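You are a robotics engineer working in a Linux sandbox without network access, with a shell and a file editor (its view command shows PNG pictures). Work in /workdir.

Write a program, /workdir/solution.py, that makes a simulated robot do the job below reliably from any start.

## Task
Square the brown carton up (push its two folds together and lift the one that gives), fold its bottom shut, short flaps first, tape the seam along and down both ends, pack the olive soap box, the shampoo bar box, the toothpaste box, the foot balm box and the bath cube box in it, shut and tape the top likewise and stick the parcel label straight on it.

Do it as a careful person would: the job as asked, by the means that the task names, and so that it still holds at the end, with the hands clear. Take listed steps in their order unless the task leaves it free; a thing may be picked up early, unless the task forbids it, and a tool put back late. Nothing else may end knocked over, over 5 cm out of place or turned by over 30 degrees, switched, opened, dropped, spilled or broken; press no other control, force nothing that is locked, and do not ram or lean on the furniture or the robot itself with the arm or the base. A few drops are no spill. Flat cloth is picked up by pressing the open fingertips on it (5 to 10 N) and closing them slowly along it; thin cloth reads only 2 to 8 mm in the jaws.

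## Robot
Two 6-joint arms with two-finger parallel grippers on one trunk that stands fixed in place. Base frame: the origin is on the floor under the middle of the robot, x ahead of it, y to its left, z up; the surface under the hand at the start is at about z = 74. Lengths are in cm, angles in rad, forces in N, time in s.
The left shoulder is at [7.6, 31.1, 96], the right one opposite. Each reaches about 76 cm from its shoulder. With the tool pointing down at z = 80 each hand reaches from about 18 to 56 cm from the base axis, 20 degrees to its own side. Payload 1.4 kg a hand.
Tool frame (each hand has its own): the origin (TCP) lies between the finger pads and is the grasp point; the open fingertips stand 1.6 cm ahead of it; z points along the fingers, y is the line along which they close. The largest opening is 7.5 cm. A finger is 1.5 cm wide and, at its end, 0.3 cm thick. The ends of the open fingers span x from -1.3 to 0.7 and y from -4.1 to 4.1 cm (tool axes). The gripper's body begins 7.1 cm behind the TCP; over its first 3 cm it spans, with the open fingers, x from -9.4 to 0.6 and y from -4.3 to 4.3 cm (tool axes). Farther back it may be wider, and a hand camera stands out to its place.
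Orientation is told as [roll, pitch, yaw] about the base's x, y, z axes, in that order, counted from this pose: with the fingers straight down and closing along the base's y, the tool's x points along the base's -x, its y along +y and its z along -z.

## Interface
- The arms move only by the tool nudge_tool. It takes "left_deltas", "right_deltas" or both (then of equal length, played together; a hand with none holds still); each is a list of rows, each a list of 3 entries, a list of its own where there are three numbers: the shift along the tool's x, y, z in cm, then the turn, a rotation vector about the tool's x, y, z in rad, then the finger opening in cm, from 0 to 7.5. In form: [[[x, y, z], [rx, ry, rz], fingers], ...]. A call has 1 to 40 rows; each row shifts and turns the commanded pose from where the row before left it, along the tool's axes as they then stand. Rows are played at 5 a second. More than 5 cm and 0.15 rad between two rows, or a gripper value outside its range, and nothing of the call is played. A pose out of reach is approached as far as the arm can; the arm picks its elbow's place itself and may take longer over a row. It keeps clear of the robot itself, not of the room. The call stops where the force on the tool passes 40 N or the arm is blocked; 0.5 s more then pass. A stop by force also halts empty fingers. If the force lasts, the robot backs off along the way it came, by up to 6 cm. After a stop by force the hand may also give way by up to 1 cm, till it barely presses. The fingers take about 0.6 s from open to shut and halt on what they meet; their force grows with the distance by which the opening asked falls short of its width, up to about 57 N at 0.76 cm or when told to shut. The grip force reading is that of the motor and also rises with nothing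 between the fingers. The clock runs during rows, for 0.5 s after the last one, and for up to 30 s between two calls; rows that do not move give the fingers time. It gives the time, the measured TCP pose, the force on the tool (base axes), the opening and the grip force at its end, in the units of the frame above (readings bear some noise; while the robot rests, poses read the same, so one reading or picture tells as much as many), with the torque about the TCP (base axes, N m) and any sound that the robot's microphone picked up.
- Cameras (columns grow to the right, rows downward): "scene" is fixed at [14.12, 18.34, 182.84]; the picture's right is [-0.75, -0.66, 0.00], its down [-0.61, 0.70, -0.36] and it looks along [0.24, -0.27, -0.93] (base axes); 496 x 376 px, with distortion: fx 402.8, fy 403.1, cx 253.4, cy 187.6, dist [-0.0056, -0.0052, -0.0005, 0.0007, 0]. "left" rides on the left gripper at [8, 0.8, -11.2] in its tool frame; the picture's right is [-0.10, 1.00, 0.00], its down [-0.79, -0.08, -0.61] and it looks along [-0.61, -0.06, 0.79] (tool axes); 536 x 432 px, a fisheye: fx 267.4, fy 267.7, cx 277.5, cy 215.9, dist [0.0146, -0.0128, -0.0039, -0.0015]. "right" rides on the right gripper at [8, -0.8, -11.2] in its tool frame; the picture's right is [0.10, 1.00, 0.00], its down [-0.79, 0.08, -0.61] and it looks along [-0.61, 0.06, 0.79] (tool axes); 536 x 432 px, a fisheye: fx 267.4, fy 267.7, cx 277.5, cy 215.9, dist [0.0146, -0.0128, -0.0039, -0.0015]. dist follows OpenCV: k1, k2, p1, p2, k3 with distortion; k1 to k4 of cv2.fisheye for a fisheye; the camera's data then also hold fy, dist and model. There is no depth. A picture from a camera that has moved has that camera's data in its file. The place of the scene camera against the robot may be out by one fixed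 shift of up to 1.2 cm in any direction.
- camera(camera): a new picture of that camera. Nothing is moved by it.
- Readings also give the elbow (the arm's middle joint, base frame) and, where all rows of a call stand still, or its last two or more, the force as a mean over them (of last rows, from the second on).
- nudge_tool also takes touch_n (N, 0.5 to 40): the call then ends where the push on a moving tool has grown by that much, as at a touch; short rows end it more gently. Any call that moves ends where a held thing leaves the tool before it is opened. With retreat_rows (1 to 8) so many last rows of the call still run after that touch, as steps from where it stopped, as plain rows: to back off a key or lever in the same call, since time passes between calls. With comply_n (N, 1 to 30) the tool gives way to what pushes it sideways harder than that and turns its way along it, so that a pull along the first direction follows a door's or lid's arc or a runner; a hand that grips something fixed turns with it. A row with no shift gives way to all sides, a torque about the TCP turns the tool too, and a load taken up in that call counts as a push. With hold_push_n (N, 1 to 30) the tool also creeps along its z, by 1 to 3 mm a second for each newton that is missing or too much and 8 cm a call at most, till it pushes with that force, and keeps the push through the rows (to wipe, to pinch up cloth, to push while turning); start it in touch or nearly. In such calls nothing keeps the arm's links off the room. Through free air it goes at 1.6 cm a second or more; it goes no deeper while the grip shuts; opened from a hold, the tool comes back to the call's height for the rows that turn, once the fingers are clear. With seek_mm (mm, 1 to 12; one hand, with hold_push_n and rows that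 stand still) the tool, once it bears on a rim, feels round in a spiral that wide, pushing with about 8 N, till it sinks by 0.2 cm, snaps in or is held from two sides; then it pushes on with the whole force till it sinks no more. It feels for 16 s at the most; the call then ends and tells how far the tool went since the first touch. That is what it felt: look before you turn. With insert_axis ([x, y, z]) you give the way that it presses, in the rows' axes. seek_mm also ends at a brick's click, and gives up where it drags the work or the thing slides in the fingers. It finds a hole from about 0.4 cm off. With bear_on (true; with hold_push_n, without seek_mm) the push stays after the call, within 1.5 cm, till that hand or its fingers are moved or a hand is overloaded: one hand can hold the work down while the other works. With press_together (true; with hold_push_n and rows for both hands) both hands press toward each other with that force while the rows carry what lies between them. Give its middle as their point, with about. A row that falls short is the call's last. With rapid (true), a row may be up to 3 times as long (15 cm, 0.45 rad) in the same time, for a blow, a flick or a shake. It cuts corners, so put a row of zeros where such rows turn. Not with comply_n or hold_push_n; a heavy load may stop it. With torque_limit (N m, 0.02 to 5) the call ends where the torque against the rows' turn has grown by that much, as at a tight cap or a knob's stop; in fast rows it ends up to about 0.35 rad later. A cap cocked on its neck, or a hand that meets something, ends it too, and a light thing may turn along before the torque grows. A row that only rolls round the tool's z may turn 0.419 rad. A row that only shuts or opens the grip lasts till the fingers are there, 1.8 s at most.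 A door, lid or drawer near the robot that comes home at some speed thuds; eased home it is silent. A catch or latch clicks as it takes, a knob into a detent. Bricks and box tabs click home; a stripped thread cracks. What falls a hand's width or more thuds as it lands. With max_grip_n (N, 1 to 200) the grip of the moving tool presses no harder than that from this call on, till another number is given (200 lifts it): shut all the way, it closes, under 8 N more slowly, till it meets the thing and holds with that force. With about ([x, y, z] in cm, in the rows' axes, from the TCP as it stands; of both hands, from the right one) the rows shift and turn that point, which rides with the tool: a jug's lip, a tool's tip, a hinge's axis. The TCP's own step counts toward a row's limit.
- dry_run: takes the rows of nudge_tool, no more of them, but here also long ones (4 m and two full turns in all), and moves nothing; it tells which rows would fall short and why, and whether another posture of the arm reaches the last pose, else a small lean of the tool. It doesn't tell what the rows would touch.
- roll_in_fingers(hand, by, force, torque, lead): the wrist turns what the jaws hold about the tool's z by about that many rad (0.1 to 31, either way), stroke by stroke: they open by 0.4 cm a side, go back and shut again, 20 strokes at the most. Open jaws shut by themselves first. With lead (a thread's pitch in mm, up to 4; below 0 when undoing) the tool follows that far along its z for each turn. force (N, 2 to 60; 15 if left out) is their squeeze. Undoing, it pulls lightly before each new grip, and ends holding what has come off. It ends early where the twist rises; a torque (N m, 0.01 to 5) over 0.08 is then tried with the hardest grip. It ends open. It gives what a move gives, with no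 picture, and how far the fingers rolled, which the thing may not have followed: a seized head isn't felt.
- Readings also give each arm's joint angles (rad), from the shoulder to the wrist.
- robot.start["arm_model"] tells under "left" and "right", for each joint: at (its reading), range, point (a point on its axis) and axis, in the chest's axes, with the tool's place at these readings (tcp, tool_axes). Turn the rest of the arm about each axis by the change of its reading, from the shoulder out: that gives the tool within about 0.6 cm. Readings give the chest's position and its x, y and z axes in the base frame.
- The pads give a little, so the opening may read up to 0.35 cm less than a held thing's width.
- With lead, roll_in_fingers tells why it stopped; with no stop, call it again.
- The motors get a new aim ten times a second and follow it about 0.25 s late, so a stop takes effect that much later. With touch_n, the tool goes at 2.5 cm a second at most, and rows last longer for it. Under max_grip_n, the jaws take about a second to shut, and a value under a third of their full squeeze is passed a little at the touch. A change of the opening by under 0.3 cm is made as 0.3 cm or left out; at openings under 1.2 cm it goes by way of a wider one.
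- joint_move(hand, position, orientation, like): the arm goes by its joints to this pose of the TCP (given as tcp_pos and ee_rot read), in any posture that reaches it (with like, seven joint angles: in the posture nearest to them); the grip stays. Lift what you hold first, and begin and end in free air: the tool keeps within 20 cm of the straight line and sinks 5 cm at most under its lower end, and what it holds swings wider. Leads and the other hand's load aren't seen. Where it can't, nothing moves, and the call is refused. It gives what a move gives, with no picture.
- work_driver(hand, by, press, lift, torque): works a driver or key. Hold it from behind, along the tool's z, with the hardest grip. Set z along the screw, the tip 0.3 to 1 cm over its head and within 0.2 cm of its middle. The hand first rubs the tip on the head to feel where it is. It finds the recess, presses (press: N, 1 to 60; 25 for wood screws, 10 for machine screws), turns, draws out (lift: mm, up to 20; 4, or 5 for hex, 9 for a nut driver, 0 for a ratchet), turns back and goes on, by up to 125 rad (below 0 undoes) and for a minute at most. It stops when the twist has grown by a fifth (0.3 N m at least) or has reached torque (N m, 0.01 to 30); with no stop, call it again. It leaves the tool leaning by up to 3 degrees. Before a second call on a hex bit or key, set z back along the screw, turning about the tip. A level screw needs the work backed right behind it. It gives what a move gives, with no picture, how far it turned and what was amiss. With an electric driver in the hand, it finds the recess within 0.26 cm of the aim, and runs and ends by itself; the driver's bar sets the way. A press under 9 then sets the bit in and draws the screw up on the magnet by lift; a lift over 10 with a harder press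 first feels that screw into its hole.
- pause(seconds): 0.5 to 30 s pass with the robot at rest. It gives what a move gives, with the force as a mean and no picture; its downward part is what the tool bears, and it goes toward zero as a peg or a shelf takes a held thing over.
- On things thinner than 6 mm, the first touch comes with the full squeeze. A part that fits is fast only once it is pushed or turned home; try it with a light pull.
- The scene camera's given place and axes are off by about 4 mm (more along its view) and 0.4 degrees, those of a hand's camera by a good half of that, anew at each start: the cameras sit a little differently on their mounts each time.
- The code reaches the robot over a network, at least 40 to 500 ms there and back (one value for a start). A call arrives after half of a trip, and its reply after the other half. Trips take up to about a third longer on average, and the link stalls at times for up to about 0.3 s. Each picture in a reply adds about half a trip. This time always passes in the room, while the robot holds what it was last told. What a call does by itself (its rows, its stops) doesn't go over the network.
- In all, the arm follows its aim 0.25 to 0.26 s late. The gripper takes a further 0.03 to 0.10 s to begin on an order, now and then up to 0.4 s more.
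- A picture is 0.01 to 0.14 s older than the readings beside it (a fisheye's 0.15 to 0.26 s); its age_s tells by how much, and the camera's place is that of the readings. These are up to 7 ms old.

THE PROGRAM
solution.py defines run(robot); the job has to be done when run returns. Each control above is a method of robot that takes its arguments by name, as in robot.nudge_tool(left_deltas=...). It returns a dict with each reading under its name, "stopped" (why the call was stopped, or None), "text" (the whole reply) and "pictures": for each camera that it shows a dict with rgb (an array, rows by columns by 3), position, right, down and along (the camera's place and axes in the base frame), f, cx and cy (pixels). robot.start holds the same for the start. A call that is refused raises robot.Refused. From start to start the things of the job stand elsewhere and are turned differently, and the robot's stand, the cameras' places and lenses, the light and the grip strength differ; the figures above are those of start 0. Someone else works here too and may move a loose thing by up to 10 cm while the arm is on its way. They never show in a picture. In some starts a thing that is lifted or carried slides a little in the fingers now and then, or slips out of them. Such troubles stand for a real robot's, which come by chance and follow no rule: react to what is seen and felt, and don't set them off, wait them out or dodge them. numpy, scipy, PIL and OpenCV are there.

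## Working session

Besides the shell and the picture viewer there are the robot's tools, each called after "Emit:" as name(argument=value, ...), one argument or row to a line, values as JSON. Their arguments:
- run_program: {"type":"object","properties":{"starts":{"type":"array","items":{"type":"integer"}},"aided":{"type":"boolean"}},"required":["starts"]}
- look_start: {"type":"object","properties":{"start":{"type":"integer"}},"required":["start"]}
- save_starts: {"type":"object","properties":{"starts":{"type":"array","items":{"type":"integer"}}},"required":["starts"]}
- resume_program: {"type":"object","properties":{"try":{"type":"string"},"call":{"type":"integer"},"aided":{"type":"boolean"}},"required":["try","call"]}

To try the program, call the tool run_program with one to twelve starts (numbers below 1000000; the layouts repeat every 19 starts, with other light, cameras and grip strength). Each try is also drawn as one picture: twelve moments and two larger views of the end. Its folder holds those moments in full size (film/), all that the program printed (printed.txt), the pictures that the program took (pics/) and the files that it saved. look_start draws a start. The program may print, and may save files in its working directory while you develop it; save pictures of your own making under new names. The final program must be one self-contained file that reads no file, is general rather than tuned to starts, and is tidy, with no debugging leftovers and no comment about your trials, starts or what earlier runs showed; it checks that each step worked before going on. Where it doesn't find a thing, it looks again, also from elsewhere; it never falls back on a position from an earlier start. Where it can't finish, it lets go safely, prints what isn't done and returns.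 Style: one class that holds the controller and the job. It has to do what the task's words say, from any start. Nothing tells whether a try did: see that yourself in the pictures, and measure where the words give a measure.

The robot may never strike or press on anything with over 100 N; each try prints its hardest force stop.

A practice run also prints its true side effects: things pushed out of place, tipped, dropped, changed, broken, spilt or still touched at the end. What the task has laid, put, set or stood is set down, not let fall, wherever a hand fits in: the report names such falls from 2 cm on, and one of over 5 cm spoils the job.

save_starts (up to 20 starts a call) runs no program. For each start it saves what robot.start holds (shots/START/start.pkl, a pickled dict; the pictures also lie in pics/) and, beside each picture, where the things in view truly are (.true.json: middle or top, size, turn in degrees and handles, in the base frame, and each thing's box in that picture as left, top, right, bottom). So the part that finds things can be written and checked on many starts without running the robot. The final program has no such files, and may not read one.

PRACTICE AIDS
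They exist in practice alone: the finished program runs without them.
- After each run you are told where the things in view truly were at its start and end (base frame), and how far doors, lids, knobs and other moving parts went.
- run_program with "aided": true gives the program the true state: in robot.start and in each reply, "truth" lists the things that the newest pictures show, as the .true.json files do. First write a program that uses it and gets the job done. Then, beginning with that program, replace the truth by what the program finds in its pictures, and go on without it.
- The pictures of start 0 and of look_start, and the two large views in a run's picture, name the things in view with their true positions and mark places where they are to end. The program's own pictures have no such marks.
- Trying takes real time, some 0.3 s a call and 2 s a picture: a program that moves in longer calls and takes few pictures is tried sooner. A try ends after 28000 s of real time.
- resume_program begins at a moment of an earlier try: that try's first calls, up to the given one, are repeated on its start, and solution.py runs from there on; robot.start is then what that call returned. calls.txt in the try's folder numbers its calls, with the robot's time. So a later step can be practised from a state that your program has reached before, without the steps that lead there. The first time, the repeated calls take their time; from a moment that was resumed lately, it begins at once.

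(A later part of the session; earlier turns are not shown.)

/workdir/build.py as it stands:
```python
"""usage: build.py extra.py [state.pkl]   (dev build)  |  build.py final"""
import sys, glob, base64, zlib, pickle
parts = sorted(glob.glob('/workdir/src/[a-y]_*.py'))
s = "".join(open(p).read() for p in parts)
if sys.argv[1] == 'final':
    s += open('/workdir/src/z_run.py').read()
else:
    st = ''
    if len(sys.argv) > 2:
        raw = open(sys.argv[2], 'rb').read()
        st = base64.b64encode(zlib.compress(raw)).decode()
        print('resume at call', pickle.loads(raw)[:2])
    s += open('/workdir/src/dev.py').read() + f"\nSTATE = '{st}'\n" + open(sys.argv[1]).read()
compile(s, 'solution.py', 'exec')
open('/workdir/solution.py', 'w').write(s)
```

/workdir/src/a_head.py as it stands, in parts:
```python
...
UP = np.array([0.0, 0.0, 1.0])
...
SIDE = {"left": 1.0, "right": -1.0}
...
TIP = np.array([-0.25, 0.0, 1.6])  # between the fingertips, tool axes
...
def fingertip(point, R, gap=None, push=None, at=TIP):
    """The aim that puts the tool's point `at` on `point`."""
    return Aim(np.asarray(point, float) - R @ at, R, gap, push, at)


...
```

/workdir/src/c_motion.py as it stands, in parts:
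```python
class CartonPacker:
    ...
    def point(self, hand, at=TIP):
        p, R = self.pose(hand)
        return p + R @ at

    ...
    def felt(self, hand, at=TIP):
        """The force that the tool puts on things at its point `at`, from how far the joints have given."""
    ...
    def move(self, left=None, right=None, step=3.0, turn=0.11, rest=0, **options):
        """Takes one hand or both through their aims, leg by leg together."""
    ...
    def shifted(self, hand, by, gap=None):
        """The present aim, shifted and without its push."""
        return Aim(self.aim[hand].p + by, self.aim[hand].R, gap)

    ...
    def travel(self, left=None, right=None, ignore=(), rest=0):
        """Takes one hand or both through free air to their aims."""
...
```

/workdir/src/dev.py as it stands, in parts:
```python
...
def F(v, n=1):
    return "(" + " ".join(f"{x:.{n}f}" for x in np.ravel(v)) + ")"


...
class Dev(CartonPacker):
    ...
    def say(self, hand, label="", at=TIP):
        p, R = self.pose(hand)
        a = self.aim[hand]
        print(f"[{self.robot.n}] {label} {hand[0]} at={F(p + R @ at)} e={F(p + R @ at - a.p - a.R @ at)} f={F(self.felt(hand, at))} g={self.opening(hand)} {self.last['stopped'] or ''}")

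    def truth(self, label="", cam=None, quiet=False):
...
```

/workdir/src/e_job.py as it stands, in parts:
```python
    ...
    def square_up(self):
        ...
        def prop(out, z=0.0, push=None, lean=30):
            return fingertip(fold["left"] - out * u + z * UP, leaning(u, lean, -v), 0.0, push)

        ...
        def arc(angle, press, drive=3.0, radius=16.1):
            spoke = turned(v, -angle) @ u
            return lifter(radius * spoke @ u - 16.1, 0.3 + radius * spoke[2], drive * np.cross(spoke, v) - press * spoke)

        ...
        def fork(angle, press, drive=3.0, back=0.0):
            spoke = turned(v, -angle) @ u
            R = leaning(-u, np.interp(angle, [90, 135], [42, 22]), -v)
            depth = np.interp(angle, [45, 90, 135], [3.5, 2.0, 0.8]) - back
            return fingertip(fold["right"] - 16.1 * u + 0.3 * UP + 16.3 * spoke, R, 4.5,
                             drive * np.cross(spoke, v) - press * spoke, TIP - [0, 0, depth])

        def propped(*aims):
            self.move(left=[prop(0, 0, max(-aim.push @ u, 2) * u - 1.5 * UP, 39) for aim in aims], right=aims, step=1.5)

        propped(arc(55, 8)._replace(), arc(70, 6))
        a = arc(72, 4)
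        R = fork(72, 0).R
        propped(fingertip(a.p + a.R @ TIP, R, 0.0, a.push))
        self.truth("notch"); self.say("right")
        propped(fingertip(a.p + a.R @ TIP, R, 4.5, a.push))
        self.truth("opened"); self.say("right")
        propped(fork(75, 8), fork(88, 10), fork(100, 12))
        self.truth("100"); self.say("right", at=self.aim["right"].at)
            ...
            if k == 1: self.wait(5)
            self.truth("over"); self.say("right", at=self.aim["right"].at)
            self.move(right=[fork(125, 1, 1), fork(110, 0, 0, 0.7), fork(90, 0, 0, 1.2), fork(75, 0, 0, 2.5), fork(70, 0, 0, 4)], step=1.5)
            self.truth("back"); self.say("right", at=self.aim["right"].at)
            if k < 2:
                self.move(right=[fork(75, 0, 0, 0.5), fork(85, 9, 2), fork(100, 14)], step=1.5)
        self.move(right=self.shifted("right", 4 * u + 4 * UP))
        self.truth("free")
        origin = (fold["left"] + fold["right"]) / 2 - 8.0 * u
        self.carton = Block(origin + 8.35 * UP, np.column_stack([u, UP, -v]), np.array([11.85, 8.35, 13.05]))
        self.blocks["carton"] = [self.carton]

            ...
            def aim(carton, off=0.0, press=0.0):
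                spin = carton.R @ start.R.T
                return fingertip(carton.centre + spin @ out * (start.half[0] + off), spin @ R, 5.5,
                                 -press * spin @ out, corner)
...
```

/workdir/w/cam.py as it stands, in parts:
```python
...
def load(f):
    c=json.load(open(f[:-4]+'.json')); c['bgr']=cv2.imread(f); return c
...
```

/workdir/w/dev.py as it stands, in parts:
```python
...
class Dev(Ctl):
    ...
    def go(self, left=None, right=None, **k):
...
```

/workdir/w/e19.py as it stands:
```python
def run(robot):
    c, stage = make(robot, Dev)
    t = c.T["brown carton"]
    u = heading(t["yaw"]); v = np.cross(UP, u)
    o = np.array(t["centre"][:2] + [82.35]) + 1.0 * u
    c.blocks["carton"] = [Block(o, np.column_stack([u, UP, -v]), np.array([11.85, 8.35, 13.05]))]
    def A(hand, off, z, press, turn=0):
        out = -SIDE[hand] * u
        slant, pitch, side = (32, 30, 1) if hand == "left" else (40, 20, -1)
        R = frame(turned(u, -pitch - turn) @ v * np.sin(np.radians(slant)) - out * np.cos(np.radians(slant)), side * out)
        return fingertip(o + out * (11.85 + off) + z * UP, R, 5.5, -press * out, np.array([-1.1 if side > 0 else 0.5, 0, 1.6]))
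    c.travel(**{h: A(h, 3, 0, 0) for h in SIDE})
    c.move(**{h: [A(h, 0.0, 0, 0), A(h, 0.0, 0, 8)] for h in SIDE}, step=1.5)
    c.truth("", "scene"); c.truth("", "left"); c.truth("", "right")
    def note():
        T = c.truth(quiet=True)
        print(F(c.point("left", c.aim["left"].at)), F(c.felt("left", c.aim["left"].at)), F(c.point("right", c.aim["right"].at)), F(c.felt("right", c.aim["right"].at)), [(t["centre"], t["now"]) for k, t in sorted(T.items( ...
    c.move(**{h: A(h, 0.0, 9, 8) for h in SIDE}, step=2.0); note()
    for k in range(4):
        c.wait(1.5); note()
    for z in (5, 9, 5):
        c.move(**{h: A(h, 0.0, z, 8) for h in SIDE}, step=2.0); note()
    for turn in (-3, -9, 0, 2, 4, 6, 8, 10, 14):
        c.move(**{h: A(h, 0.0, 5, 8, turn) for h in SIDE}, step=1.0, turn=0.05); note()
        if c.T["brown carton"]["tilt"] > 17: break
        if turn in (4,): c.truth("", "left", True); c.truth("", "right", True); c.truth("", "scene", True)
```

```bash
cd /workdir; cat w/e16.py; python3 - <<'E'
s=open('src/e_job.py').read()
i=s.index("        propped(arc(55, 8)._replace()"); j=s.index("        origin = (fold")
s=s[:i]+'''        propped(arc(55, 8), arc(70, 6))
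        notch = arc(72, 4)
        propped(*(fingertip(notch.p + notch.R @ TIP, fork(72, 0).R, gap, notch.push) for gap in (0.0, 4.5)),
                fork(75, 7, 2), fork(88, 7, 2), fork(98, 8, 1.5))
        self.truth("98"); self.say("right", at=self.aim["right"].at)
        self.move(left=[prop(2, 0.5, None, 39), prop(7, 6, None, 39), prop(19, 14)])
        self.truth("left gone", "scene")
        self.move(right=[fork(110, 7, 2), fork(125, 5.5, 2.5), fork(137, 4.5, 3)], step=1.5)
        self.truth("over"); self.say("right", at=self.aim["right"].at)
        self.move(right=[fork(125, 1, 1), fork(110, 0, 0, 0.7), fork(90, 0, 0, 1.2), fork(75, 0, 0, 2.5), fork(70, 0, 0, 4)], step=1.5)
        self.move(right=self.shifted("right", 4 * u + 4 * UP))
        self.truth("free")
'''+s[j:]
open('src/e_job.py','w').write(s)
E
```

```text
def run(robot):
    c, stage = make(robot, Dev)
    T = c.truth(quiet=True)
    true_blocks(c, c.T)
    t = c.T["brown carton"]
    u = heading(t["yaw"])
    c.carton = Block(np.array(t["centre"][:2] + [74.6]) + 8.0 * u, turned(UP, t["yaw"]), np.array([19.5, 13.05, 0.65]))
    c.blocks["carton"] = [c.carton]
    c.square_up()
    t = c.T["brown carton"]
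    c.carton = c.carton._replace(centre=np.array(t["centre"][:2] + [82.35]) + 8 * np.cos(np.radians(c.T["left wall"]["now"])) * u)
    c.mark("squared")
    c.quarter_turn(c.carton.centre, -90)
    c.truth("down")
    c.park()
    T = c.truth("", "scene")
    c.mark("bottom_up")
```

```bash
cd /workdir; python3 - <<'E'
import json
for s in range(19):
    T={}
    for cam in ('scene','left','right'):
        for t in json.load(open(f'shots/{s}/pics/000_{cam}.true.json'))['things']:
            T[t['name']]=t
    c=T['brown carton']
    print(s,c['centre'],c['yaw'],[ (k[:5],[round(x) for x in v['centre'][:2]]) for k,v in T.items() if 'box' in k])
E
python3 build.py w/e16.py
```

```text
0 [43.1, -16.4, 74.2] -109.0 [('olive', [33, 25]), ('shamp', [61, 9]), ('tooth', [62, 20]), ('foot ', [49, 18]), ('bath ', [47, 30])]
1 [27.8, -8.3, 74.2] -92.0 [('olive', [53, 17]), ('shamp', [22, 17]), ('tooth', [43, 14]), ('foot ', [53, -6]), ('bath ', [50, 34])]
2 [44.0, 3.0, 74.2] -90.0 [('olive', [35, 27]), ('shamp', [44, 42]), ('tooth', [50, 30]), ('foot ', [48, 19]), ('bath ', [61, 40])]
3 [28.8, -5.6, 74.2] -66.0 [('olive', [28, 24]), ('shamp', [33, 46]), ('tooth', [54, 0]), ('foot ', [50, 40]), ('bath ', [48, 17])]
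4 [34.8, -8.5, 74.2] -82.0 [('olive', [30, 10]), ('shamp', [35, 21]), ('tooth', [57, 5]), ('foot ', [36, 31]), ('bath ', [64, 18])]
5 [44.0, -12.0, 74.2] -90.0 [('olive', [45, 6]), ('shamp', [38, 28]), ('tooth', [54, 16]), ('foot ', [66, 9]), ('bath ', [60, 26])]
6 [47.4, -10.2, 74.2] -113.0 [('olive', [32, 19]), ('shamp', [45, 21]), ('tooth', [61, 16]), ('foot ', [68, -8]), ('bath ', [45, 34])]
7 [34.0, -2.0, 74.2] -90.0 [('olive', [21, 15]), ('shamp', [35, 38]), ('tooth', [47, 18]), ('foot ', [53, 5]), ('bath ', [50, 37])]
8 [29.3, -10.4, 74.2] -76.0 [('olive', [48, 12]), ('shamp', [36, 12]), ('tooth', [26, 25]), ('foot ', [53, -16]), ('bath ', [49, 26])]
9 [43.5, -4.0, 74.2] -92.0 [('olive', [65, 29]), ('shamp', [45, 16]), ('tooth', [48, 36]), ('foot ', [54, 23]), ('bath ', [32, 36])]
10 [49.0, -12.0, 74.2] -90.0 [('olive', [67, -5]), ('shamp', [41, 15]), ('tooth', [39, 27]), ('foot ', [71, 13]), ('bath ', [60, 21])]Traceback (most recent call last):
  File "<stdin>", line 7, in <module>
KeyError: 'brown carton'
```

Emit:
run_program(
  starts=[36,55,28],
  aided=true,
)

```text
start 36: the program crashed; ended at 41 s after 18 calls; force stops 0; side effects: none; picture: runs/034_start36/film.png
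truly, at the start (base frame, cm): brown carton middle [44.0, -7.0, 74.2], turned -90.0 degrees; olive soap box middle [37.2, 25.6, 75.5], turned -82.0 degrees; brown carton inside top [39.5, -7.0, 82.3], turned -90.0 degrees; shampoo bar box middle [47.0, 14.9, 75.5], turned 52.0 degrees; toothpaste box middle [51.0, 26.6, 75.5], turned 82.0 degrees; foot balm box middle [61.7, 2.4, 75.8], turned -160.0 degrees; bath cube box middle [64.6, 19.1, 75.6], turned -110.0 degrees; parcel label middle [66.0, -35.0, 81.5], turned -90.0 degrees; blue tape gun middle [46.9, -48.6, 76.9], turned 10.0 degrees; brown carton right bottom flap middle [35.3, -26.5, 74.5], turned to -0.0 degrees (shut 90.0, open 0.0); brown carton right wall middle [44.0, -26.5, 74.5], turned to 2.0 degrees (shut 90.0, open 0.0); brown carton back bottom flap middle [34.9, -23.0, 75.1], turned to 0.0 degrees (shut 90.0, open 0.0); brown carton back wall middle [44.0, -23.0, 75.1], turned to 178.0 degrees (shut 90.0, open 0.0); brown carton back top flap middle [53.1, -23.0, 75.1], turned to 0.0 degrees (shut 90.0, open 0.0); label feeder middle [68.6, -35.0, 77.7], turned -90.0 degrees
truly, at the end (base frame, cm): brown carton middle [45.7, 18.4, 78.1], turned -92.0 degrees; olive soap box middle [37.2, 25.6, 75.5], turned -82.0 degrees; brown carton inside top [41.1, 15.8, 85.7], turned -92.0 degrees; shampoo bar box middle [46.8, 19.5, 75.5], turned 75.0 degrees; toothpaste box middle [51.3, 27.8, 75.5], turned 78.0 degrees; foot balm box middle [61.7, 2.4, 75.8], turned -160.0 degrees; bath cube box middle [64.6, 19.1, 75.6], turned -110.0 degrees; parcel label middle [66.0, -35.0, 81.5], turned -90.0 degrees; brown carton left wall middle [45.8, 21.4, 84.1], turned to 32.5 degrees (shut 90.0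, open 0.0); brown carton left bottom flap middle [37.0, 21.7, 84.1], turned to 0.0 degrees (shut 90.0, open 0.0); brown carton left top flap middle [54.5, 21.1, 84.0], turned to 1.3 degrees (shut 90.0, open 0.0); brown carton front bottom flap middle [36.5, 18.7, 78.1], turned to 1.0 degrees (shut 90.0, open 0.0); brown carton front top flap middle [54.8, 18.1, 78.0], turned to -0.1 degrees (shut 90.0, open 0.0); brown carton back wall middle [45.1, 2.7, 81.9], turned to 147.5 degrees (shut 90.0, open 0.0); brown carton back bottom flap middle [36.0, 3.0, 81.9], turned to 0.1 degrees (shut 90.0, open 0.0); brown carton back top flap middle [54.3, 2.4, 81.9], turned to 0.2 degrees (shut 90.0, open 0.0)
truly, parts that move: brown carton right bottom flap turns from 90 (shut) to 0 (open) degrees: -0 at the start, -0 to -0 on the way, -0 at the end; brown carton right wall turns from 90 (shut) to 0 (open) degrees: 2 at the start, 2 to 104.2 on the way, 51 at the end; brown carton back bottom flap turns from 90 (shut) to 0 (open) degrees: 0 at the start, 0 to 0.1 on the way, 0.1 at the end; brown carton back wall turns from 90 (shut) to 0 (open) degrees: 178 at the start, 75.8 to 178 on the way, 147.5 at the end; brown carton back top flap turns from 90 (shut) to 0 (open) degrees: 0 at the start, 0 to 0.2 on the way, 0.2 at the end; brown carton left wall turns from 90 (shut) to 0 (open) degrees: 2 at the start, 2 to 104.2 on the way, 32.5 at the end; brown carton left bottom flap turns from 90 (shut) to 0 (open) degrees: 0 at the start, 0 to 0 on the way, 0 at the end; brown carton left top flap turns from 90 (shut) to 0 (open) degrees: 0 at the start, 0 to 3.7 on the way, 1.3 at the end
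  T5 pop wall=2  ([44.1, -6.8, 75.2], -89.0, 5) 
span 38.736506700413344 38.474939879982244
  T11 pop wall=14  ([44.0, -6.3, 74.2], -89.0, 0) 
span 39.03744769473536 36.83642233944523
  T14 98 wall=104 ltf=4 ([43.7, -6.5, 74.5], -90.0, 1) 
[14]  r at=(43.6 -18.3 87.2) e=(-0.4 -2.7 -3.3) f=(0.6 3.9 -0.8) g=4.52 
  T16 left gone wall=59 ltf=1 ([44.2, 7.2, 76.4], -88.0, 9) 
  T17 over wall=51 fbf=1 ltf=1 ([45.7, 19.0, 77.8], -93.0, 16) 
[17]  r at=(43.4 -7.8 83.6) e=(-0.6 -1.9 -1.9) f=(-0.0 0.7 -0.9) g=4.54 
Traceback (most recent call last):
  File "solution.py", line 667, in run
    c.square_up()
    ~~~~~~~~~~~^^
  File "solution.py", line 522, in square_up
    self.move(right=self.shifted("right", 4 * u + 4 * UP))
    ~~~~~~~~~^^^^^^^^^^^^^^^^^^^^^^^^^^^^^^^^^^^^^^^^^^^^^
  File "solution.py", line 260, in move
    raise Trouble(f"the {hand} arm does not reach far enough")
<run_path>.Trouble: the right arm does not reach far enough

start 55: the program crashed; ended at 42 s after 18 calls; force stops 0; side effects: none; picture: runs/034_start55/film.png
truly, at the start (base frame, cm): brown carton middle [44.0, -7.0, 74.2], turned -90.0 degrees; olive soap box middle [37.2, 25.6, 75.5], turned -82.0 degrees; brown carton inside top [39.5, -7.0, 82.3], turned -90.0 degrees; shampoo bar box middle [47.0, 14.9, 75.5], turned 52.0 degrees; toothpaste box middle [51.0, 26.6, 75.5], turned 82.0 degrees; foot balm box middle [61.7, 2.4, 75.8], turned -160.0 degrees; bath cube box middle [64.6, 19.1, 75.6], turned -110.0 degrees; parcel label middle [66.0, -35.0, 81.5], turned -90.0 degrees; brown carton back bottom flap middle [34.9, -23.0, 75.1], turned to 0.0 degrees (shut 90.0, open 0.0); brown carton back wall middle [44.0, -23.0, 75.1], turned to 178.0 degrees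 (shut 90.0, open 0.0); brown carton front bottom flap middle [34.9, -7.0, 74.2], turned to 0.0 degrees (shut 90.0, open 0.0); brown carton left bottom flap middle [35.3, -3.5, 74.8], turned to 0.0 degrees (shut 90.0, open 0.0); brown carton left wall middle [44.0, -3.5, 74.8], turned to 2.0 degrees (shut 90.0, open 0.0); brown carton back top flap middle [53.1, -23.0, 75.1], turned to 0.0 degrees (shut 90.0, open 0.0); brown carton front top flap middle [53.1, -7.0, 74.2], turned to 0.0 degrees (shut 90.0, open 0.0); brown carton left top flap middle [52.7, -3.5, 74.8], turned to 0.0 degrees (shut 90.0, open 0.0)
truly, at the end (base frame, cm): brown carton middle [45.1, 17.0, 77.5], turned -90.0 degrees; olive soap box middle [37.2, 25.6, 75.5], turned -82.0 degrees; brown carton inside top [40.7, 14.7, 85.3], turned -90.0 degrees; shampoo bar box middle [46.6, 19.6, 75.5], turned 73.0 degrees; toothpaste box middle [51.3, 27.9, 75.5], turned 78.0 degrees; foot balm box middle [61.7, 2.4, 75.8], turned -160.0 degrees; bath cube box middle [64.6, 19.1, 75.6], turned -110.0 degrees; parcel label middle [66.0, -35.0, 81.5], turned -90.0 degrees; brown carton left wall middle [45.1, 20.4, 83.7], turned to 35.3 degrees (shut 90.0, open 0.0); brown carton left bottom flap middle [36.4, 20.5, 83.7], turned to 0.0 degrees (shut 90.0, open 0.0); brown carton left top flap middle [53.9, 20.4, 83.6], turned to 1.3 degrees (shut 90.0, open 0.0); brown carton front bottom flap middle [36.0, 17.0, 77.5], turned to 0.8 degrees (shut 90.0, open 0.0); brown carton front top flap middle [54.3, 17.0, 77.5], turned to 0.0 degrees (shut 90.0, open 0.0); brown carton back wall middle [45.1, 1.7, 82.9], turned to 144.7 degrees (shut 90.0, open 0.0); brown carton back bottom flap middle [35.9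, 1.8, 82.9], turned to 0.0 degrees (shut 90.0, open 0.0); brown carton back top flap middle [54.2, 1.7, 82.9], turned to 0.1 degrees (shut 90.0, open 0.0)
truly, parts that move: brown carton back bottom flap turns from 90 (shut) to 0 (open) degrees: 0 at the start, 0 to 0 on the way, 0 at the end; brown carton back wall turns from 90 (shut) to 0 (open) degrees: 178 at the start, 73.7 to 178 on the way, 144.7 at the end; brown carton front bottom flap turns from 90 (shut) to 0 (open) degrees: 0 at the start, 0 to 0.8 on the way, 0.8 at the end; brown carton left bottom flap turns from 90 (shut) to 0 (open) degrees: 0 at the start, 0 to 0 on the way, 0 at the end; brown carton left wall turns from 90 (shut) to 0 (open) degrees: 2 at the start, 2 to 106.3 on the way, 35.3 at the end; brown carton back top flap turns from 90 (shut) to 0 (open) degrees: 0 at the start, 0 to 0.1 on the way, 0.1 at the end; brown carton front top flap turns from 90 (shut) to 0 (open) degrees: 0 at the start, -0.1 to 0.1 on the way, 0 at the end; brown carton left top flap turns from 90 (shut) to 0 (open) degrees: 0 at the start, 0 to 3.5 on the way, 1.3 at the end
  T5 pop wall=2  ([44.1, -6.9, 75.3], -89.0, 5) 
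span 38.790266709122875 38.511431747876884
  T11 pop wall=16  ([44.1, -6.4, 74.2], -89.0, 0) 
span 39.1395107876425 36.7516334647852
  T14 98 wall=106 ltf=4 ([44.1, -6.7, 74.4], -90.0, 1) 
[14]  r at=(43.8 -18.1 87.5) e=(-0.2 -2.4 -2.9) f=(-0.1 3.3 -1.3) g=4.52 
  T16 left gone wall=67 ltf=1 ([44.2, 4.3, 76.2], -87.0, 7) 
  T17 over wall=58 ltf=1 ([45.2, 17.5, 77.4], -91.0, 15) 
[17]  r at=(43.4 -7.8 83.5) e=(-0.6 -1.8 -1.9) f=(-0.0 0.6 -0.7) g=4.52 
Traceback (most recent call last):
  File "solution.py", line 667, in run
    c.square_up()
    ~~~~~~~~~~~^^
  File "solution.py", line 522, in square_up
    self.move(right=self.shifted("right", 4 * u + 4 * UP))
    ~~~~~~~~~^^^^^^^^^^^^^^^^^^^^^^^^^^^^^^^^^^^^^^^^^^^^^
  File "solution.py", line 260, in move
    raise Trouble(f"the {hand} arm does not reach far enough")
<run_path>.Trouble: the right arm does not reach far enough

start 28: the program ran to its end; ended at 55 s after 30 calls; force stops 0; side effects: none; picture: runs/034_start28/film.png
truly, at the start (base frame, cm): brown carton middle [43.5, -4.0, 74.2], turned -92.0 degrees; olive soap box middle [64.8, 28.6, 75.5], turned 84.0 degrees; brown carton inside top [39.1, -3.8, 82.3], turned -92.0 degrees; shampoo bar box middle [45.2, 16.5, 75.5], turned 61.0 degrees; toothpaste box middle [48.1, 35.6, 75.5], turned -96.0 degrees; foot balm box middle [54.1, 23.3, 75.8], turned -109.0 degrees; bath cube box middle [32.2, 35.6, 75.6], turned 62.0 degrees; parcel label middle [69.4, -31.8, 81.5], turned -66.0 degrees; brown carton left bottom flap middle [34.9, -0.2, 74.8], turned to 0.0 degrees (shut 90.0, open 0.0); brown carton front bottom flap middle [34.4, -3.7, 74.2], turned to 0.0 degrees (shut 90.0, open 0.0); brown carton back bottom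 flap middle [33.8, -19.7, 75.1], turned to 0.0 degrees (shut 90.0, open 0.0); brown carton left wall middle [43.7, -0.5, 74.8], turned to 2.0 degrees (shut 90.0, open 0.0); brown carton back wall middle [42.9, -20.0, 75.1], turned to 178.0 degrees (shut 90.0, open 0.0); brown carton left top flap middle [52.4, -0.8, 74.8], turned to 0.0 degrees (shut 90.0, open 0.0); brown carton front top flap middle [52.6, -4.3, 74.2], turned to 0.0 degrees (shut 90.0, open 0.0); brown carton back top flap middle [52.1, -20.3, 75.1], turned to 0.0 degrees (shut 90.0, open 0.0)
truly, at the end (base frame, cm): brown carton middle [42.0, -2.9, 74.2], turned -92.0 degrees; olive soap box middle [64.8, 28.6, 75.5], turned 84.0 degrees; brown carton inside top [37.5, -2.7, 82.3], turned -92.0 degrees; shampoo bar box middle [45.1, 17.4, 75.5], turned 63.0 degrees; toothpaste box middle [48.1, 35.6, 75.5], turned -96.0 degrees; foot balm box middle [54.1, 23.3, 75.8], turned -109.0 degrees; bath cube box middle [32.2, 35.6, 75.6], turned 62.0 degrees; parcel label middle [69.4, -31.8, 81.5], turned -66.0 degrees
truly, parts that move: brown carton left bottom flap turns from 90 (shut) to 0 (open) degrees: 0 at the start, 0 to 1 on the way, 1 at the end; brown carton front bottom flap turns from 90 (shut) to 0 (open) degrees: 0 at the start, 0 to 0.2 on the way, 0.2 at the end; brown carton back bottom flap turns from 90 (shut) to 0 (open) degrees: 0 at the start, 0 to 0.1 on the way, 0.1 at the end; brown carton left wall turns from 90 (shut) to 0 (open) degrees: 2 at the start, 2 to 135 on the way, 74.5 at the end; brown carton back wall turns from 90 (shut) to 0 (open) degrees: 178 at the start, 45 to 178 on the way, 105.5 at the end; brown carton left top flap turns from 90 (shut) to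 0 (open) degrees: 0 at the start, 0 to 1.9 on the way, 1.2 at the end; brown carton front top flap turns from 90 (shut) to 0 (open) degrees: 0 at the start, 0 to 1.6 on the way, 1.6 at the end; brown carton back top flap turns from 90 (shut) to 0 (open) degrees: 0 at the start, 0 to 1.8 on the way, 1.8 at the end
  T6 pop wall=15  ([43.7, -3.5, 74.2], -92.0, 0) 
span 37.85384855837795 35.783467651259414
  T9 98 wall=118 ltf=2 ([43.4, -5.2, 74.7], -93.0, 3) 
[9]  r at=(42.9 -13.0 89.3) e=(-0.3 -0.5 -1.1) f=(-0.2 0.1 -5.2) g=4.55 
  T11 left gone wall=116  ([43.4, -5.2, 74.2], -93.0, 0) 
  T12 over wall=135  ([43.7, -1.2, 74.2], -94.0, 0) 
[12]  r at=(43.3 -4.1 86.1) e=(-0.3 -1.3 0.7) f=(0.4 2.1 -9.2) g=4.55 
  T14 free wall=80 ltf=1 ([43.8, -1.2, 74.2], -94.0, 0) 
== squared call 14 t=29
(32, 30, 1) (np.float64(0.1310030088101366), np.float64(2.099671548147596))
(40, 25, -1) (np.float64(0.14960329182699028), np.float64(2.493641918118655))
  T18 pinched wall=93 ltf=1 ([43.7, -2.3, 74.2], -96.0, 0) 
[18]  l at=(43.8 9.0 82.3) e=(-0.4 -0.3 -0.0) f=(0.4 -7.6 -0.3) g=5.49 
[18]  r at=(44.1 -15.0 82.1) e=(-0.3 0.4 0.3) f=(1.3 6.7 -0.5) g=5.56 
(44.6 9.4 82.8) (43.3 -14.5 82.9) [([45.4, 9.6, 82.6], 92.7), ([42.4, -13.6, 82.9], 92.7)]
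(44.3 9.5 85.2) (43.3 -14.3 85.8) [([44.6, 9.6, 82.3], 94.5), ([41.7, -13.6, 82.4], 94.5)]
(44.2 9.4 87.5) (43.3 -14.3 88.2) [([44.8, 9.2, 82.3], 96.6), ([41.7, -14.0, 82.3], 96.6)]
(44.2 9.4 89.5) (43.2 -14.2 89.8) [([43.9, 9.1, 82.4], 96.3), ([41.6, -14.2, 82.3], 96.3)]
(44.0 9.4 90.4) (43.4 -14.3 91.2) [([43.0, 8.9, 82.3], 95.8), ([41.5, -14.4, 82.3], 95.8)]
(43.7 8.5 91.4) (43.2 -14.0 91.4) [([43.0, 8.7, 82.3], 93.6), ([41.2, -14.6, 82.4], 93.6)]
(43.4 7.7 91.1) (43.6 -13.0 92.0) [([43.1, 8.1, 82.4], 89.2), ([41.0, -15.1, 82.4], 89.2)]
(43.4 8.1 89.1) (44.4 -12.7 92.7) [([43.3, 8.3, 82.5], 90.5), ([41.2, -15.0, 82.5], 90.5)]
  T27 turned wall=90 lbf=1 ltf=1 ([42.0, -3.4, 74.3], -95.0, 2) 
[27]  l at=(43.7 7.7 89.7) e=(-0.0 -1.6 0.9) f=(-0.5 -2.9 0.2) g=5.49 
[27]  r at=(44.2 -13.2 92.1) e=(0.9 2.2 4.3) f=(-0.4 3.2 -6.8) g=5.49 
  T28 down wall=74 btf=2 lbf=1 ltf=1 ([42.1, -3.4, 74.6], -95.0, 4) 
  T30  wall=0  ([42.0, -2.9, 74.2], -92.0, 0) 
== bottom_up call 30 t=55
```

```bash
cd /workdir; python3 - <<'E'
s=open('w/e18.py').read()
i=s.index("    c.move(**{h: A(h, 0.0, 9, 8) for h in SIDE}, step=2.0); note()")
s=s[:i]+'''    c.move(**{h: A(h, 0.0, 4, 8) for h in SIDE}, step=2.0); note()
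    def sh(a, d): return a._replace(p=a.p + d)
    for d in (3, -4, 0):
        c.move(**{h: sh(A(h, 0.0, 4, 8), d * v) for h in SIDE}, step=1.0); note()
    for turn in (-8, -12, -16, -20, 0, 5, 6, 7, 8, 9, 10):
        c.move(**{h: A(h, 0.0, 4, 8, turn) for h in SIDE}, step=1.0, turn=0.05); print(turn, end=" "); note()
        if c.T["left wall"]["centre"][2] < 83.5:
            print(c.last["text"]); break
'''
open('w/e19.py','w').write(s)
E
python3 build.py w/e19.py runs/021_start17/state_squared.pkl
```

```text
resume at call (29, 'squared')
```

Emit:
resume_program(
  try="021_start17",
  call=29,
  aided=true,
)

```text
start 17: the program crashed; ended at 50 s after 10 calls; force stops 0; side effects: kit carton right is still touched; kit carton left is still touched; picture: runs/035_start17/film.png
truly, at the start (base frame, cm): brown carton middle [44.0, -7.0, 74.2], turned -90.0 degrees; olive soap box middle [37.2, 25.6, 75.5], turned -82.0 degrees; brown carton inside top [39.5, -7.0, 82.3], turned -90.0 degrees; shampoo bar box middle [47.0, 14.9, 75.5], turned 52.0 degrees; toothpaste box middle [51.0, 26.6, 75.5], turned 82.0 degrees; foot balm box middle [61.7, 2.4, 75.8], turned -160.0 degrees; bath cube box middle [64.6, 19.1, 75.6], turned -110.0 degrees; parcel label middle [66.0, -35.0, 81.5], turned -90.0 degrees; brown carton front bottom flap middle [34.9, -7.0, 74.2], turned to 0.0 degrees (shut 90.0, open 0.0); brown carton left bottom flap middle [35.3, -3.5, 74.8], turned to 0.0 degrees (shut 90.0, open 0.0); brown carton back bottom flap middle [34.9, -23.0, 75.1], turned to 0.0 degrees (shut 90.0, open 0.0); brown carton left wall middle [44.0, -3.5, 74.8], turned to 2.0 degrees (shut 90.0, open 0.0); brown carton back wall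 middle [44.0, -23.0, 75.1], turned to 178.0 degrees (shut 90.0, open 0.0); brown carton front top flap middle [53.1, -7.0, 74.2], turned to 0.0 degrees (shut 90.0, open 0.0); brown carton left top flap middle [52.7, -3.5, 74.8], turned to 0.0 degrees (shut 90.0, open 0.0); brown carton back top flap middle [53.1, -23.0, 75.1], turned to 0.0 degrees (shut 90.0, open 0.0)
truly, at the end (base frame, cm): brown carton middle [45.2, -5.3, 77.7], turned -87.0 degrees; olive soap box middle [37.2, 25.6, 75.5], turned -82.0 degrees; shampoo bar box middle [47.0, 14.9, 75.5], turned 52.0 degrees; toothpaste box middle [51.0, 26.6, 75.5], turned 82.0 degrees; foot balm box middle [62.8, 2.3, 75.8], turned -167.0 degrees; bath cube box middle [64.6, 19.1, 75.6], turned -110.0 degrees; parcel label middle [66.0, -35.0, 81.5], turned -90.0 degrees; brown carton right wall middle [45.1, -16.9, 86.0], turned to 90.3 degrees (shut 90.0, open 0.0); brown carton left wall middle [43.8, 6.5, 85.7], turned to 90.4 degrees (shut 90.0, open 0.0); brown carton right bottom flap middle [36.4, -17.4, 85.1], turned to -0.0 degrees (shut 90.0, open 0.0); brown carton left bottom flap middle [35.1, 6.0, 84.9], turned to -0.0 degrees (shut 90.0, open 0.0); brown carton right top flap middle [53.7, -16.4, 86.8], turned to -0.0 degrees (shut 90.0, open 0.0); brown carton left top flap middle [52.5, 6.9, 86.6], turned to -0.0 degrees (shut 90.0, open 0.0); brown carton back wall middle [43.6, -5.1, 94.0], turned to 89.7 degrees (shut 90.0, open 0.0); brown carton back bottom flap middle [34.5, -5.6, 93.1], turned to -0.0 degrees (shut 90.0, open 0.0); brown carton back top flap middle [52.7, -4.6, 94.9], turned to -0.0 degrees (shut 90.0, open 0.0)
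truly, parts that move: brown carton front bottom flap turns from 90 (shut) to 0 (open) degrees: 0 at the start, 0 to 0 on the way, 0 at the end; brown carton left bottom flap turns from 90 (shut) to 0 (open) degrees: 0 at the start, 0 to 0 on the way, -0 at the end; brown carton back bottom flap turns from 90 (shut) to 0 (open) degrees: 0 at the start, 0 to 0 on the way, -0 at the end; brown carton left wall turns from 90 (shut) to 0 (open) degrees: 2 at the start, 2 to 91.1 on the way, 90.4 at the end; brown carton back wall turns from 90 (shut) to 0 (open) degrees: 178 at the start, 88.9 to 178 on the way, 89.7 at the end; brown carton front top flap turns from 90 (shut) to 0 (open) degrees: 0 at the start, 0 to 0 on the way, 0 at the end; brown carton left top flap turns from 90 (shut) to 0 (open) degrees: 0 at the start, 0 to 0 on the way, -0 at the end; brown carton back top flap turns from 90 (shut) to 0 (open) degrees: 0 at the start, 0 to 0 on the way, -0 at the end
  T32  wall=91   
  T33  wall=91  ([44.4, -5.4, 74.2], -87.0, 0) 
  T34  wall=91  ([44.4, -5.4, 74.2], -87.0, 0) 
(43.7 5.9 86.1) (1.0 -7.3 -0.3) (44.8 -17.3 86.1) (0.0 7.6 0.5) [([43.8, 6.4, 85.6], 90.9), ([44.9, -16.9, 85.7], 90.9)] 1
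(46.5 6.0 86.2) (1.4 -8.3 -0.4) (47.8 -17.3 86.3) (0.3 8.3 0.7) [([46.5, 6.4, 85.7], 90.5), ([47.8, -16.9, 85.9], 90.5)] 1
(39.6 5.9 85.8) (0.6 -6.9 0.9) (40.9 -17.4 86.0) (-0.9 6.2 1.4) [([39.7, 6.4, 85.4], 90.2), ([40.9, -17.0, 85.6], 90.2)] 2
(43.5 5.9 86.1) (1.5 -8.2 -0.5) (44.7 -17.4 86.2) (-0.7 7.9 -0.5) [([43.5, 6.4, 85.7], 90.3), ([44.8, -17.0, 85.9], 90.3)] 1
-8 (43.6 5.9 85.9) (1.2 -7.4 0.4) (45.0 -17.3 86.3) (-0.7 6.8 1.3) [([43.8, 6.5, 85.7], 90.3), ([45.1, -16.9, 86.0], 90.3)] 6
Traceback (most recent call last):
  File "solution.py", line 681, in run
    c.move(**{h: A(h, 0.0, 4, 8, turn) for h in SIDE}, step=1.0, turn=0.05); print(turn, end=" "); note()
    ~~~~~~^^^^^^^^^^^^^^^^^^^^^^^^^^^^^^^^^^^^^^^^^^^^^^^^^^^^^^^^^^^^^^^^^
  File "solution.py", line 260, in move
    raise Trouble(f"the {hand} arm does not reach far enough")
<run_path>.Trouble: the left arm does not reach far enough
```

```bash
cd /workdir; python3 - <<'E'
s=open('w/e18.py').read()
i=s.index("    c.travel(**{h: A(h, 3, 0, 0)")
s=s[:i]+'''    def note(label):
        T = c.truth(quiet=True)
        print(label, F(c.point("left", c.aim["left"].at)), F(c.felt("left", c.aim["left"].at)), F(c.point("right", c.aim["right"].at)), F(c.felt("right", c.aim["right"].at)), [t["centre"] for k, t in sorted(T.items()) if k in ("left wall", "right wall")], T["left wall"]["now"], T["brown carton"]["tilt"], c.last["stopped"])
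    c.travel(**{h: A(h, 3, 0, 0, 18) for h in SIDE})
    c.move(**{h: [A(h, 0.0, 0, 0, 18), A(h, 0.0, 0, 8, 18)] for h in SIDE}, step=1.5)
    c.truth("", "scene", True); c.truth("", "left", True); c.truth("", "right", True)
    c.move(**{h: A(h, 0.0, 5, 8, 18) for h in SIDE}, step=2.0); note("lift")
    for turn in (10, 4, 0, -4, 18, 22, 24, 26, 28, 30, 34):
        c.move(**{h: A(h, 0.0, 5, 8, turn) for h in SIDE}, step=1.0, turn=0.05); note(turn)
        if c.T["left wall"]["centre"][2] < 83.5:
            print(c.last["text"][:300])
            for z in (6, 7, 8):
                c.move(**{h: A(h, 0.0, z, 8, turn) for h in SIDE}, step=2.0); note("relift")
            break
'''
open('w/e19.py','w').write(s)
E
python3 build.py w/e19.py runs/021_start17/state_squared.pkl
```

```text
resume at call (29, 'squared')
```

Emit:
resume_program(
  try="021_start17",
  call=29,
  aided=true,
)

```text
start 17: the program ran to its end; ended at 48 s after 10 calls; force stops 0; side effects: kit carton right is still touched; kit carton left is still touched; picture: runs/036_start17/film.png
truly, at the start (base frame, cm): brown carton middle [44.0, -7.0, 74.2], turned -90.0 degrees; olive soap box middle [37.2, 25.6, 75.5], turned -82.0 degrees; brown carton inside top [39.5, -7.0, 82.3], turned -90.0 degrees; shampoo bar box middle [47.0, 14.9, 75.5], turned 52.0 degrees; toothpaste box middle [51.0, 26.6, 75.5], turned 82.0 degrees; foot balm box middle [61.7, 2.4, 75.8], turned -160.0 degrees; bath cube box middle [64.6, 19.1, 75.6], turned -110.0 degrees; parcel label middle [66.0, -35.0, 81.5], turned -90.0 degrees; brown carton front bottom flap middle [34.9, -7.0, 74.2], turned to 0.0 degrees (shut 90.0, open 0.0); brown carton left bottom flap middle [35.3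, -3.5, 74.8], turned to 0.0 degrees (shut 90.0, open 0.0); brown carton back bottom flap middle [34.9, -23.0, 75.1], turned to 0.0 degrees (shut 90.0, open 0.0); brown carton left wall middle [44.0, -3.5, 74.8], turned to 2.0 degrees (shut 90.0, open 0.0); brown carton back wall middle [44.0, -23.0, 75.1], turned to 178.0 degrees (shut 90.0, open 0.0); brown carton front top flap middle [53.1, -7.0, 74.2], turned to 0.0 degrees (shut 90.0, open 0.0); brown carton left top flap middle [52.7, -3.5, 74.8], turned to 0.0 degrees (shut 90.0, open 0.0); brown carton back top flap middle [53.1, -23.0, 75.1], turned to 0.0 degrees (shut 90.0, open 0.0)
truly, at the end (base frame, cm): brown carton middle [44.8, -2.4, 79.7], turned -74.0 degrees; olive soap box middle [37.2, 25.6, 75.5], turned -82.0 degrees; brown carton inside top [40.2, -0.1, 87.5], turned -74.0 degrees; shampoo bar box middle [47.0, 14.9, 75.5], turned 52.0 degrees; toothpaste box middle [51.0, 26.6, 75.5], turned 82.0 degrees; foot balm box middle [61.7, 2.4, 75.8], turned -160.0 degrees; bath cube box middle [64.6, 19.1, 75.6], turned -110.0 degrees; parcel label middle [66.0, -35.0, 81.5], turned -90.0 degrees; brown carton right bottom flap middle [40.3, -16.3, 92.9], turned to -0.0 degrees (shut 90.0, open 0.0); brown carton right wall middle [48.7, -14.1, 92.3], turned to 53.1 degrees (shut 90.0, open 0.0); brown carton left wall middle [42.8, 6.4, 83.0], turned to 53.1 degrees (shut 90.0, open 0.0); brown carton left bottom flap middle [34.4, 4.3, 83.7], turned to -0.0 degrees (shut 90.0, open 0.0); brown carton back bottom flap middle [37.9, -7.6, 96.3], turned to -0.0 degrees (shut 90.0, open 0.0); brown carton back wall middle [46.8, -5.3, 95.6], turned to 126.9 degrees (shut 90.0, open 0.0); brown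 carton left top flap middle [51.3, 8.5, 82.4], turned to -0.0 degrees (shut 90.0, open 0.0); brown carton right top flap middle [57.2, -12.0, 91.6], turned to -0.0 degrees (shut 90.0, open 0.0)
truly, parts that move: brown carton front bottom flap turns from 90 (shut) to 0 (open) degrees: 0 at the start, 0 to 0 on the way, 0 at the end; brown carton left bottom flap turns from 90 (shut) to 0 (open) degrees: 0 at the start, 0 to 0 on the way, -0 at the end; brown carton back bottom flap turns from 90 (shut) to 0 (open) degrees: 0 at the start, 0 to 0 on the way, -0 at the end; brown carton left wall turns from 90 (shut) to 0 (open) degrees: 2 at the start, 2 to 82.5 on the way, 53.1 at the end; brown carton back wall turns from 90 (shut) to 0 (open) degrees: 178 at the start, 97.5 to 178 on the way, 126.9 at the end; brown carton front top flap turns from 90 (shut) to 0 (open) degrees: 0 at the start, 0 to 0 on the way, 0 at the end; brown carton left top flap turns from 90 (shut) to 0 (open) degrees: 0 at the start, 0 to 0 on the way, -0 at the end; brown carton back top flap turns from 90 (shut) to 0 (open) degrees: 0 at the start, 0 to 0 on the way, -0 at the end
lift (42.9 4.0 88.7) (-0.0 -1.4 -0.3) (43.8 -16.0 87.3) (-0.7 1.4 0.9) [[43.9, 5.9, 82.2], [48.1, -15.1, 91.5]] 55.6 24 None
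10 (42.7 3.8 89.0) (1.2 -2.1 -0.6) (43.8 -15.9 87.7) (-0.2 1.5 0.8) [[43.9, 5.9, 82.2], [48.4, -14.8, 91.8]] 52.7 25 None
time_s: 45.3
left_tcp_pos: [42.97, 5.72, 88.81]
left_ee_rot: [1.223, -0.586, -2.576]
left_ft_force: [1.5, 1.3, -0.4]
left_moment: [-0.04, 0.07, -0.1]
left_finger_gap: 5.51
left_finger_force: 0.1
left_joint angles: [0.384, 0.349, 0.0, 2.513, -0.883, 0.794, -1.25]
left_elbow: [16.18, 25.9, 120.81]
rig
relift (42.5 3.9 89.2) (0.3 -1.1 0.1) (43.7 -15.9 88.4) (-0.4 1.2 0.9) [[43.5, 6.1, 82.2], [48.1, -14.7, 91.6]] 52.7 24 None
relift (42.3 4.0 90.0) (1.0 -2.0 -0.2) (43.7 -15.9 89.3) (-0.8 0.9 0.7) [[43.1, 6.4, 82.5], [48.4, -14.3, 91.7]] 52.9 24 None
relift (42.3 4.0 91.0) (0.9 -1.8 -0.2) (43.5 -15.8 90.3) (-0.4 1.1 0.8) [[42.8, 6.4, 83.0], [48.7, -14.1, 92.3]] 53.1 24 None
```

```bash
cd /workdir; python3 - <<'E'
s=open('w/e19.py').read()
i=s.index("    c.travel(**{h: A(h, 3, 0, 0, 18)")
s=s[:i]+'''    def go(label, *a, **k):
        c.move(**{h: A(h, *a) for h in SIDE}, step=1.5, turn=0.05); note(label)
    c.travel(**{h: A(h, 3, 0, 0) for h in SIDE})
    c.move(**{h: [A(h, 0.0, 0, 0), A(h, 0.0, 0, 8)] for h in SIDE}, step=1.5)
    c.truth("", "scene", True); c.truth("", "left", True); c.truth("", "right", True)
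    go("lift", 0, 3, 8, 0)
    for turn in (5, 7, 9):
        go(turn, 0, 3, 8, turn)
    go("a up", 0, 5, 8, 9)
    go("a down", 0, 2, 8, 9)
    go("b back", 0, 2, 8, 0)
    go("b up", 0, 4.5, 8, 0)
    go("b down", 0, 1.5, 8, 0)
    go("c free", 1.5, 0, 0, 0)
    go("c pinch", 0, 0, 4, 0)
    go("c up", 0, 3.5, 4, 0)
    for turn in (5, 7, 9, 12, 16, 22):
        go(turn, 0, 3.5 + turn / 8, 4, turn)
'''
open('w/e19.py','w').write(s)
E
python3 build.py w/e19.py runs/021_start17/state_squared.pkl
```

```text
resume at call (29, 'squared')
```

Emit:
resume_program(
  try="021_start17",
  call=29,
  aided=true,
)

```text
start 17: the program ran to its end; ended at 63 s after 23 calls; force stops 0; side effects: kit carton right is still touched; kit carton left is still touched; picture: runs/037_start17/film.png
truly, at the start (base frame, cm): brown carton middle [44.0, -7.0, 74.2], turned -90.0 degrees; olive soap box middle [37.2, 25.6, 75.5], turned -82.0 degrees; brown carton inside top [39.5, -7.0, 82.3], turned -90.0 degrees; shampoo bar box middle [47.0, 14.9, 75.5], turned 52.0 degrees; toothpaste box middle [51.0, 26.6, 75.5], turned 82.0 degrees; foot balm box middle [61.7, 2.4, 75.8], turned -160.0 degrees; bath cube box middle [64.6, 19.1, 75.6], turned -110.0 degrees; parcel label middle [66.0, -35.0, 81.5], turned -90.0 degrees; brown carton front bottom flap middle [34.9, -7.0, 74.2], turned to 0.0 degrees (shut 90.0, open 0.0); brown carton left bottom flap middle [35.3, -3.5, 74.8], turned to 0.0 degrees (shut 90.0, open 0.0); brown carton back bottom flap middle [34.9, -23.0, 75.1], turned to 0.0 degrees (shut 90.0, open 0.0); brown carton left wall middle [44.0, -3.5, 74.8], turned to 2.0 degrees (shut 90.0, open 0.0); brown carton back wall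 middle [44.0, -23.0, 75.1], turned to 178.0 degrees (shut 90.0, open 0.0); brown carton front top flap middle [53.1, -7.0, 74.2], turned to 0.0 degrees (shut 90.0, open 0.0); brown carton left top flap middle [52.7, -3.5, 74.8], turned to 0.0 degrees (shut 90.0, open 0.0); brown carton back top flap middle [53.1, -23.0, 75.1], turned to 0.0 degrees (shut 90.0, open 0.0)
truly, at the end (base frame, cm): brown carton middle [45.0, -5.2, 74.2], turned -85.0 degrees; olive soap box middle [37.2, 25.6, 75.5], turned -82.0 degrees; shampoo bar box middle [47.0, 14.9, 75.5], turned 52.0 degrees; toothpaste box middle [51.0, 26.6, 75.5], turned 82.0 degrees; foot balm box middle [61.7, 2.4, 75.8], turned -160.0 degrees; bath cube box middle [64.6, 19.1, 75.6], turned -110.0 degrees; parcel label middle [66.0, -35.0, 81.5], turned -90.0 degrees; brown carton right wall middle [45.9, -16.8, 82.4], turned to 90.1 degrees (shut 90.0, open 0.0); brown carton left wall middle [44.0, 6.5, 82.4], turned to 90.1 degrees (shut 90.0, open 0.0); brown carton right bottom flap middle [37.2, -17.5, 82.4], turned to -0.0 degrees (shut 90.0, open 0.0); brown carton left bottom flap middle [35.3, 5.8, 82.4], turned to -0.0 degrees (shut 90.0, open 0.0); brown carton left top flap middle [52.8, 7.2, 82.4], turned to -0.0 degrees (shut 90.0, open 0.0); brown carton right top flap middle [54.6, -16.1, 82.4], turned to -0.0 degrees (shut 90.0, open 0.0); brown carton back wall middle [45.0, -5.2, 90.5], turned to 89.9 degrees (shut 90.0, open 0.0); brown carton back bottom flap middle [35.9, -5.9, 90.5], turned to 0.2 degrees (shut 90.0, open 0.0); brown carton back top flap middle [54.1, -4.4, 90.5], turned to 0.1 degrees (shut 90.0, open 0.0)
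truly, parts that move: brown carton front bottom flap turns from 90 (shut) to 0 (open) degrees: 0 at the start, 0 to 1.1 on the way, 1.1 at the end; brown carton left bottom flap turns from 90 (shut) to 0 (open) degrees: 0 at the start, 0 to 0 on the way, -0 at the end; brown carton back bottom flap turns from 90 (shut) to 0 (open) degrees: 0 at the start, 0 to 0.2 on the way, 0.2 at the end; brown carton left wall turns from 90 (shut) to 0 (open) degrees: 2 at the start, 2 to 98.3 on the way, 90.1 at the end; brown carton back wall turns from 90 (shut) to 0 (open) degrees: 178 at the start, 81.7 to 178 on the way, 89.9 at the end; brown carton front top flap turns from 90 (shut) to 0 (open) degrees: 0 at the start, 0 to 0 on the way, 0 at the end; brown carton left top flap turns from 90 (shut) to 0 (open) degrees: 0 at the start, 0 to 0 on the way, -0 at the end; brown carton back top flap turns from 90 (shut) to 0 (open) degrees: 0 at the start, 0 to 0.1 on the way, 0.1 at the end
lift (43.6 6.0 85.0) (0.8 -7.6 0.0) (44.8 -17.3 85.1) (-0.7 7.0 -0.1) [[43.8, 6.5, 84.7], [44.8, -16.8, 84.7]] 90.7 1 None
5 (43.5 6.0 84.7) (0.4 -7.1 0.2) (44.8 -17.3 85.0) (-0.5 7.3 0.1) [[43.5, 6.4, 84.2], [44.7, -16.9, 84.6]] 89.7 7 None
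7 (43.5 6.0 84.8) (0.2 -7.0 0.5) (44.7 -17.3 85.1) (-0.7 7.6 -0.4) [[43.5, 6.4, 84.3], [45.2, -16.9, 84.2]] 90.1 8 None
9 (43.8 5.9 85.2) (0.2 -7.1 -0.0) (44.8 -17.3 85.3) (-0.9 7.3 -0.5) [[42.4, 6.4, 82.4], [44.4, -16.9, 82.4]] 89.5 1 None
a up (43.6 5.9 87.2) (0.5 -7.4 -0.4) (44.9 -17.3 87.2) (-1.1 7.0 -0.4) [[42.1, 6.3, 82.4], [44.5, -16.9, 82.4]] 89.2 0 None
a down (44.6 5.5 87.0) (3.7 -11.0 -4.6) (45.4 -17.7 84.4) (-1.1 8.2 0.6) [[43.2, 6.0, 82.4], [46.4, -17.2, 82.4]] 88.4 0 None
b back (44.4 5.4 87.1) (2.9 -9.1 -3.8) (45.5 -17.8 84.3) (-1.4 8.2 0.7) [[43.4, 5.9, 82.4], [47.1, -17.1, 82.4]] 88.3 0 None
b up (43.7 5.6 87.2) (0.6 -6.5 -0.8) (45.3 -17.6 86.6) (-1.4 7.3 0.3) [[42.5, 6.1, 82.4], [46.0, -17.0, 82.4]] 89.1 0 None
b down (44.4 5.4 87.0) (3.7 -10.1 -4.2) (45.4 -17.8 83.8) (-1.1 8.8 0.1) [[43.4, 5.9, 82.4], [46.6, -17.3, 82.4]] 89.0 0 None
c free (44.2 7.7 82.5) (-0.7 0.4 0.2) (45.1 -19.0 82.4) (-0.6 -0.2 0.5) [[43.5, 5.5, 82.4], [46.7, -17.6, 82.3]] 84.4 0 None
c pinch (43.7 6.0 82.8) (3.7 -6.1 -2.2) (44.8 -17.5 82.5) (0.8 4.9 -0.6) [[43.5, 6.5, 82.4], [46.7, -16.6, 82.4]] 88.5 0 None
c up (43.9 6.0 85.7) (0.4 -3.2 -0.3) (44.7 -17.3 85.6) (0.1 3.7 0.1) [[43.5, 6.4, 85.2], [46.0, -16.7, 82.6]] 95.9 6 None
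5 (43.7 6.1 86.2) (0.5 -3.9 -0.1) (44.5 -17.3 86.1) (0.3 3.8 0.2) [[43.5, 6.5, 85.5], [45.7, -16.6, 82.9]] 96.2 7 None
7 (43.8 6.0 86.4) (-0.3 -3.2 0.3) (44.6 -17.2 86.6) (0.1 3.2 0.2) [[43.7, 6.4, 85.6], [45.4, -16.6, 82.4]] 98.2 8 None
9 (43.7 6.0 86.7) (0.0 -3.5 0.0) (44.6 -17.2 86.8) (-0.1 3.1 -0.2) [[44.4, 6.4, 85.2], [45.4, -16.8, 82.4]] 98.3 7 None
12 (43.9 6.2 87.1) (-0.3 -3.5 -0.4) (44.7 -17.3 87.2) (0.6 3.8 0.3) [[44.2, 6.5, 82.4], [45.6, -16.8, 82.4]] 90.8 0 None
16 (43.8 6.1 87.6) (-0.3 -2.8 0.2) (44.7 -17.3 87.7) (-0.0 3.6 0.1) [[44.1, 6.5, 82.4], [45.8, -16.8, 82.4]] 90.5 0 None
22 (43.7 6.0 88.3) (-0.1 -2.7 0.7) (44.8 -17.4 88.4) (-0.3 3.5 -0.0) [[44.0, 6.5, 82.4], [45.9, -16.8, 82.4]] 90.1 0 None
```

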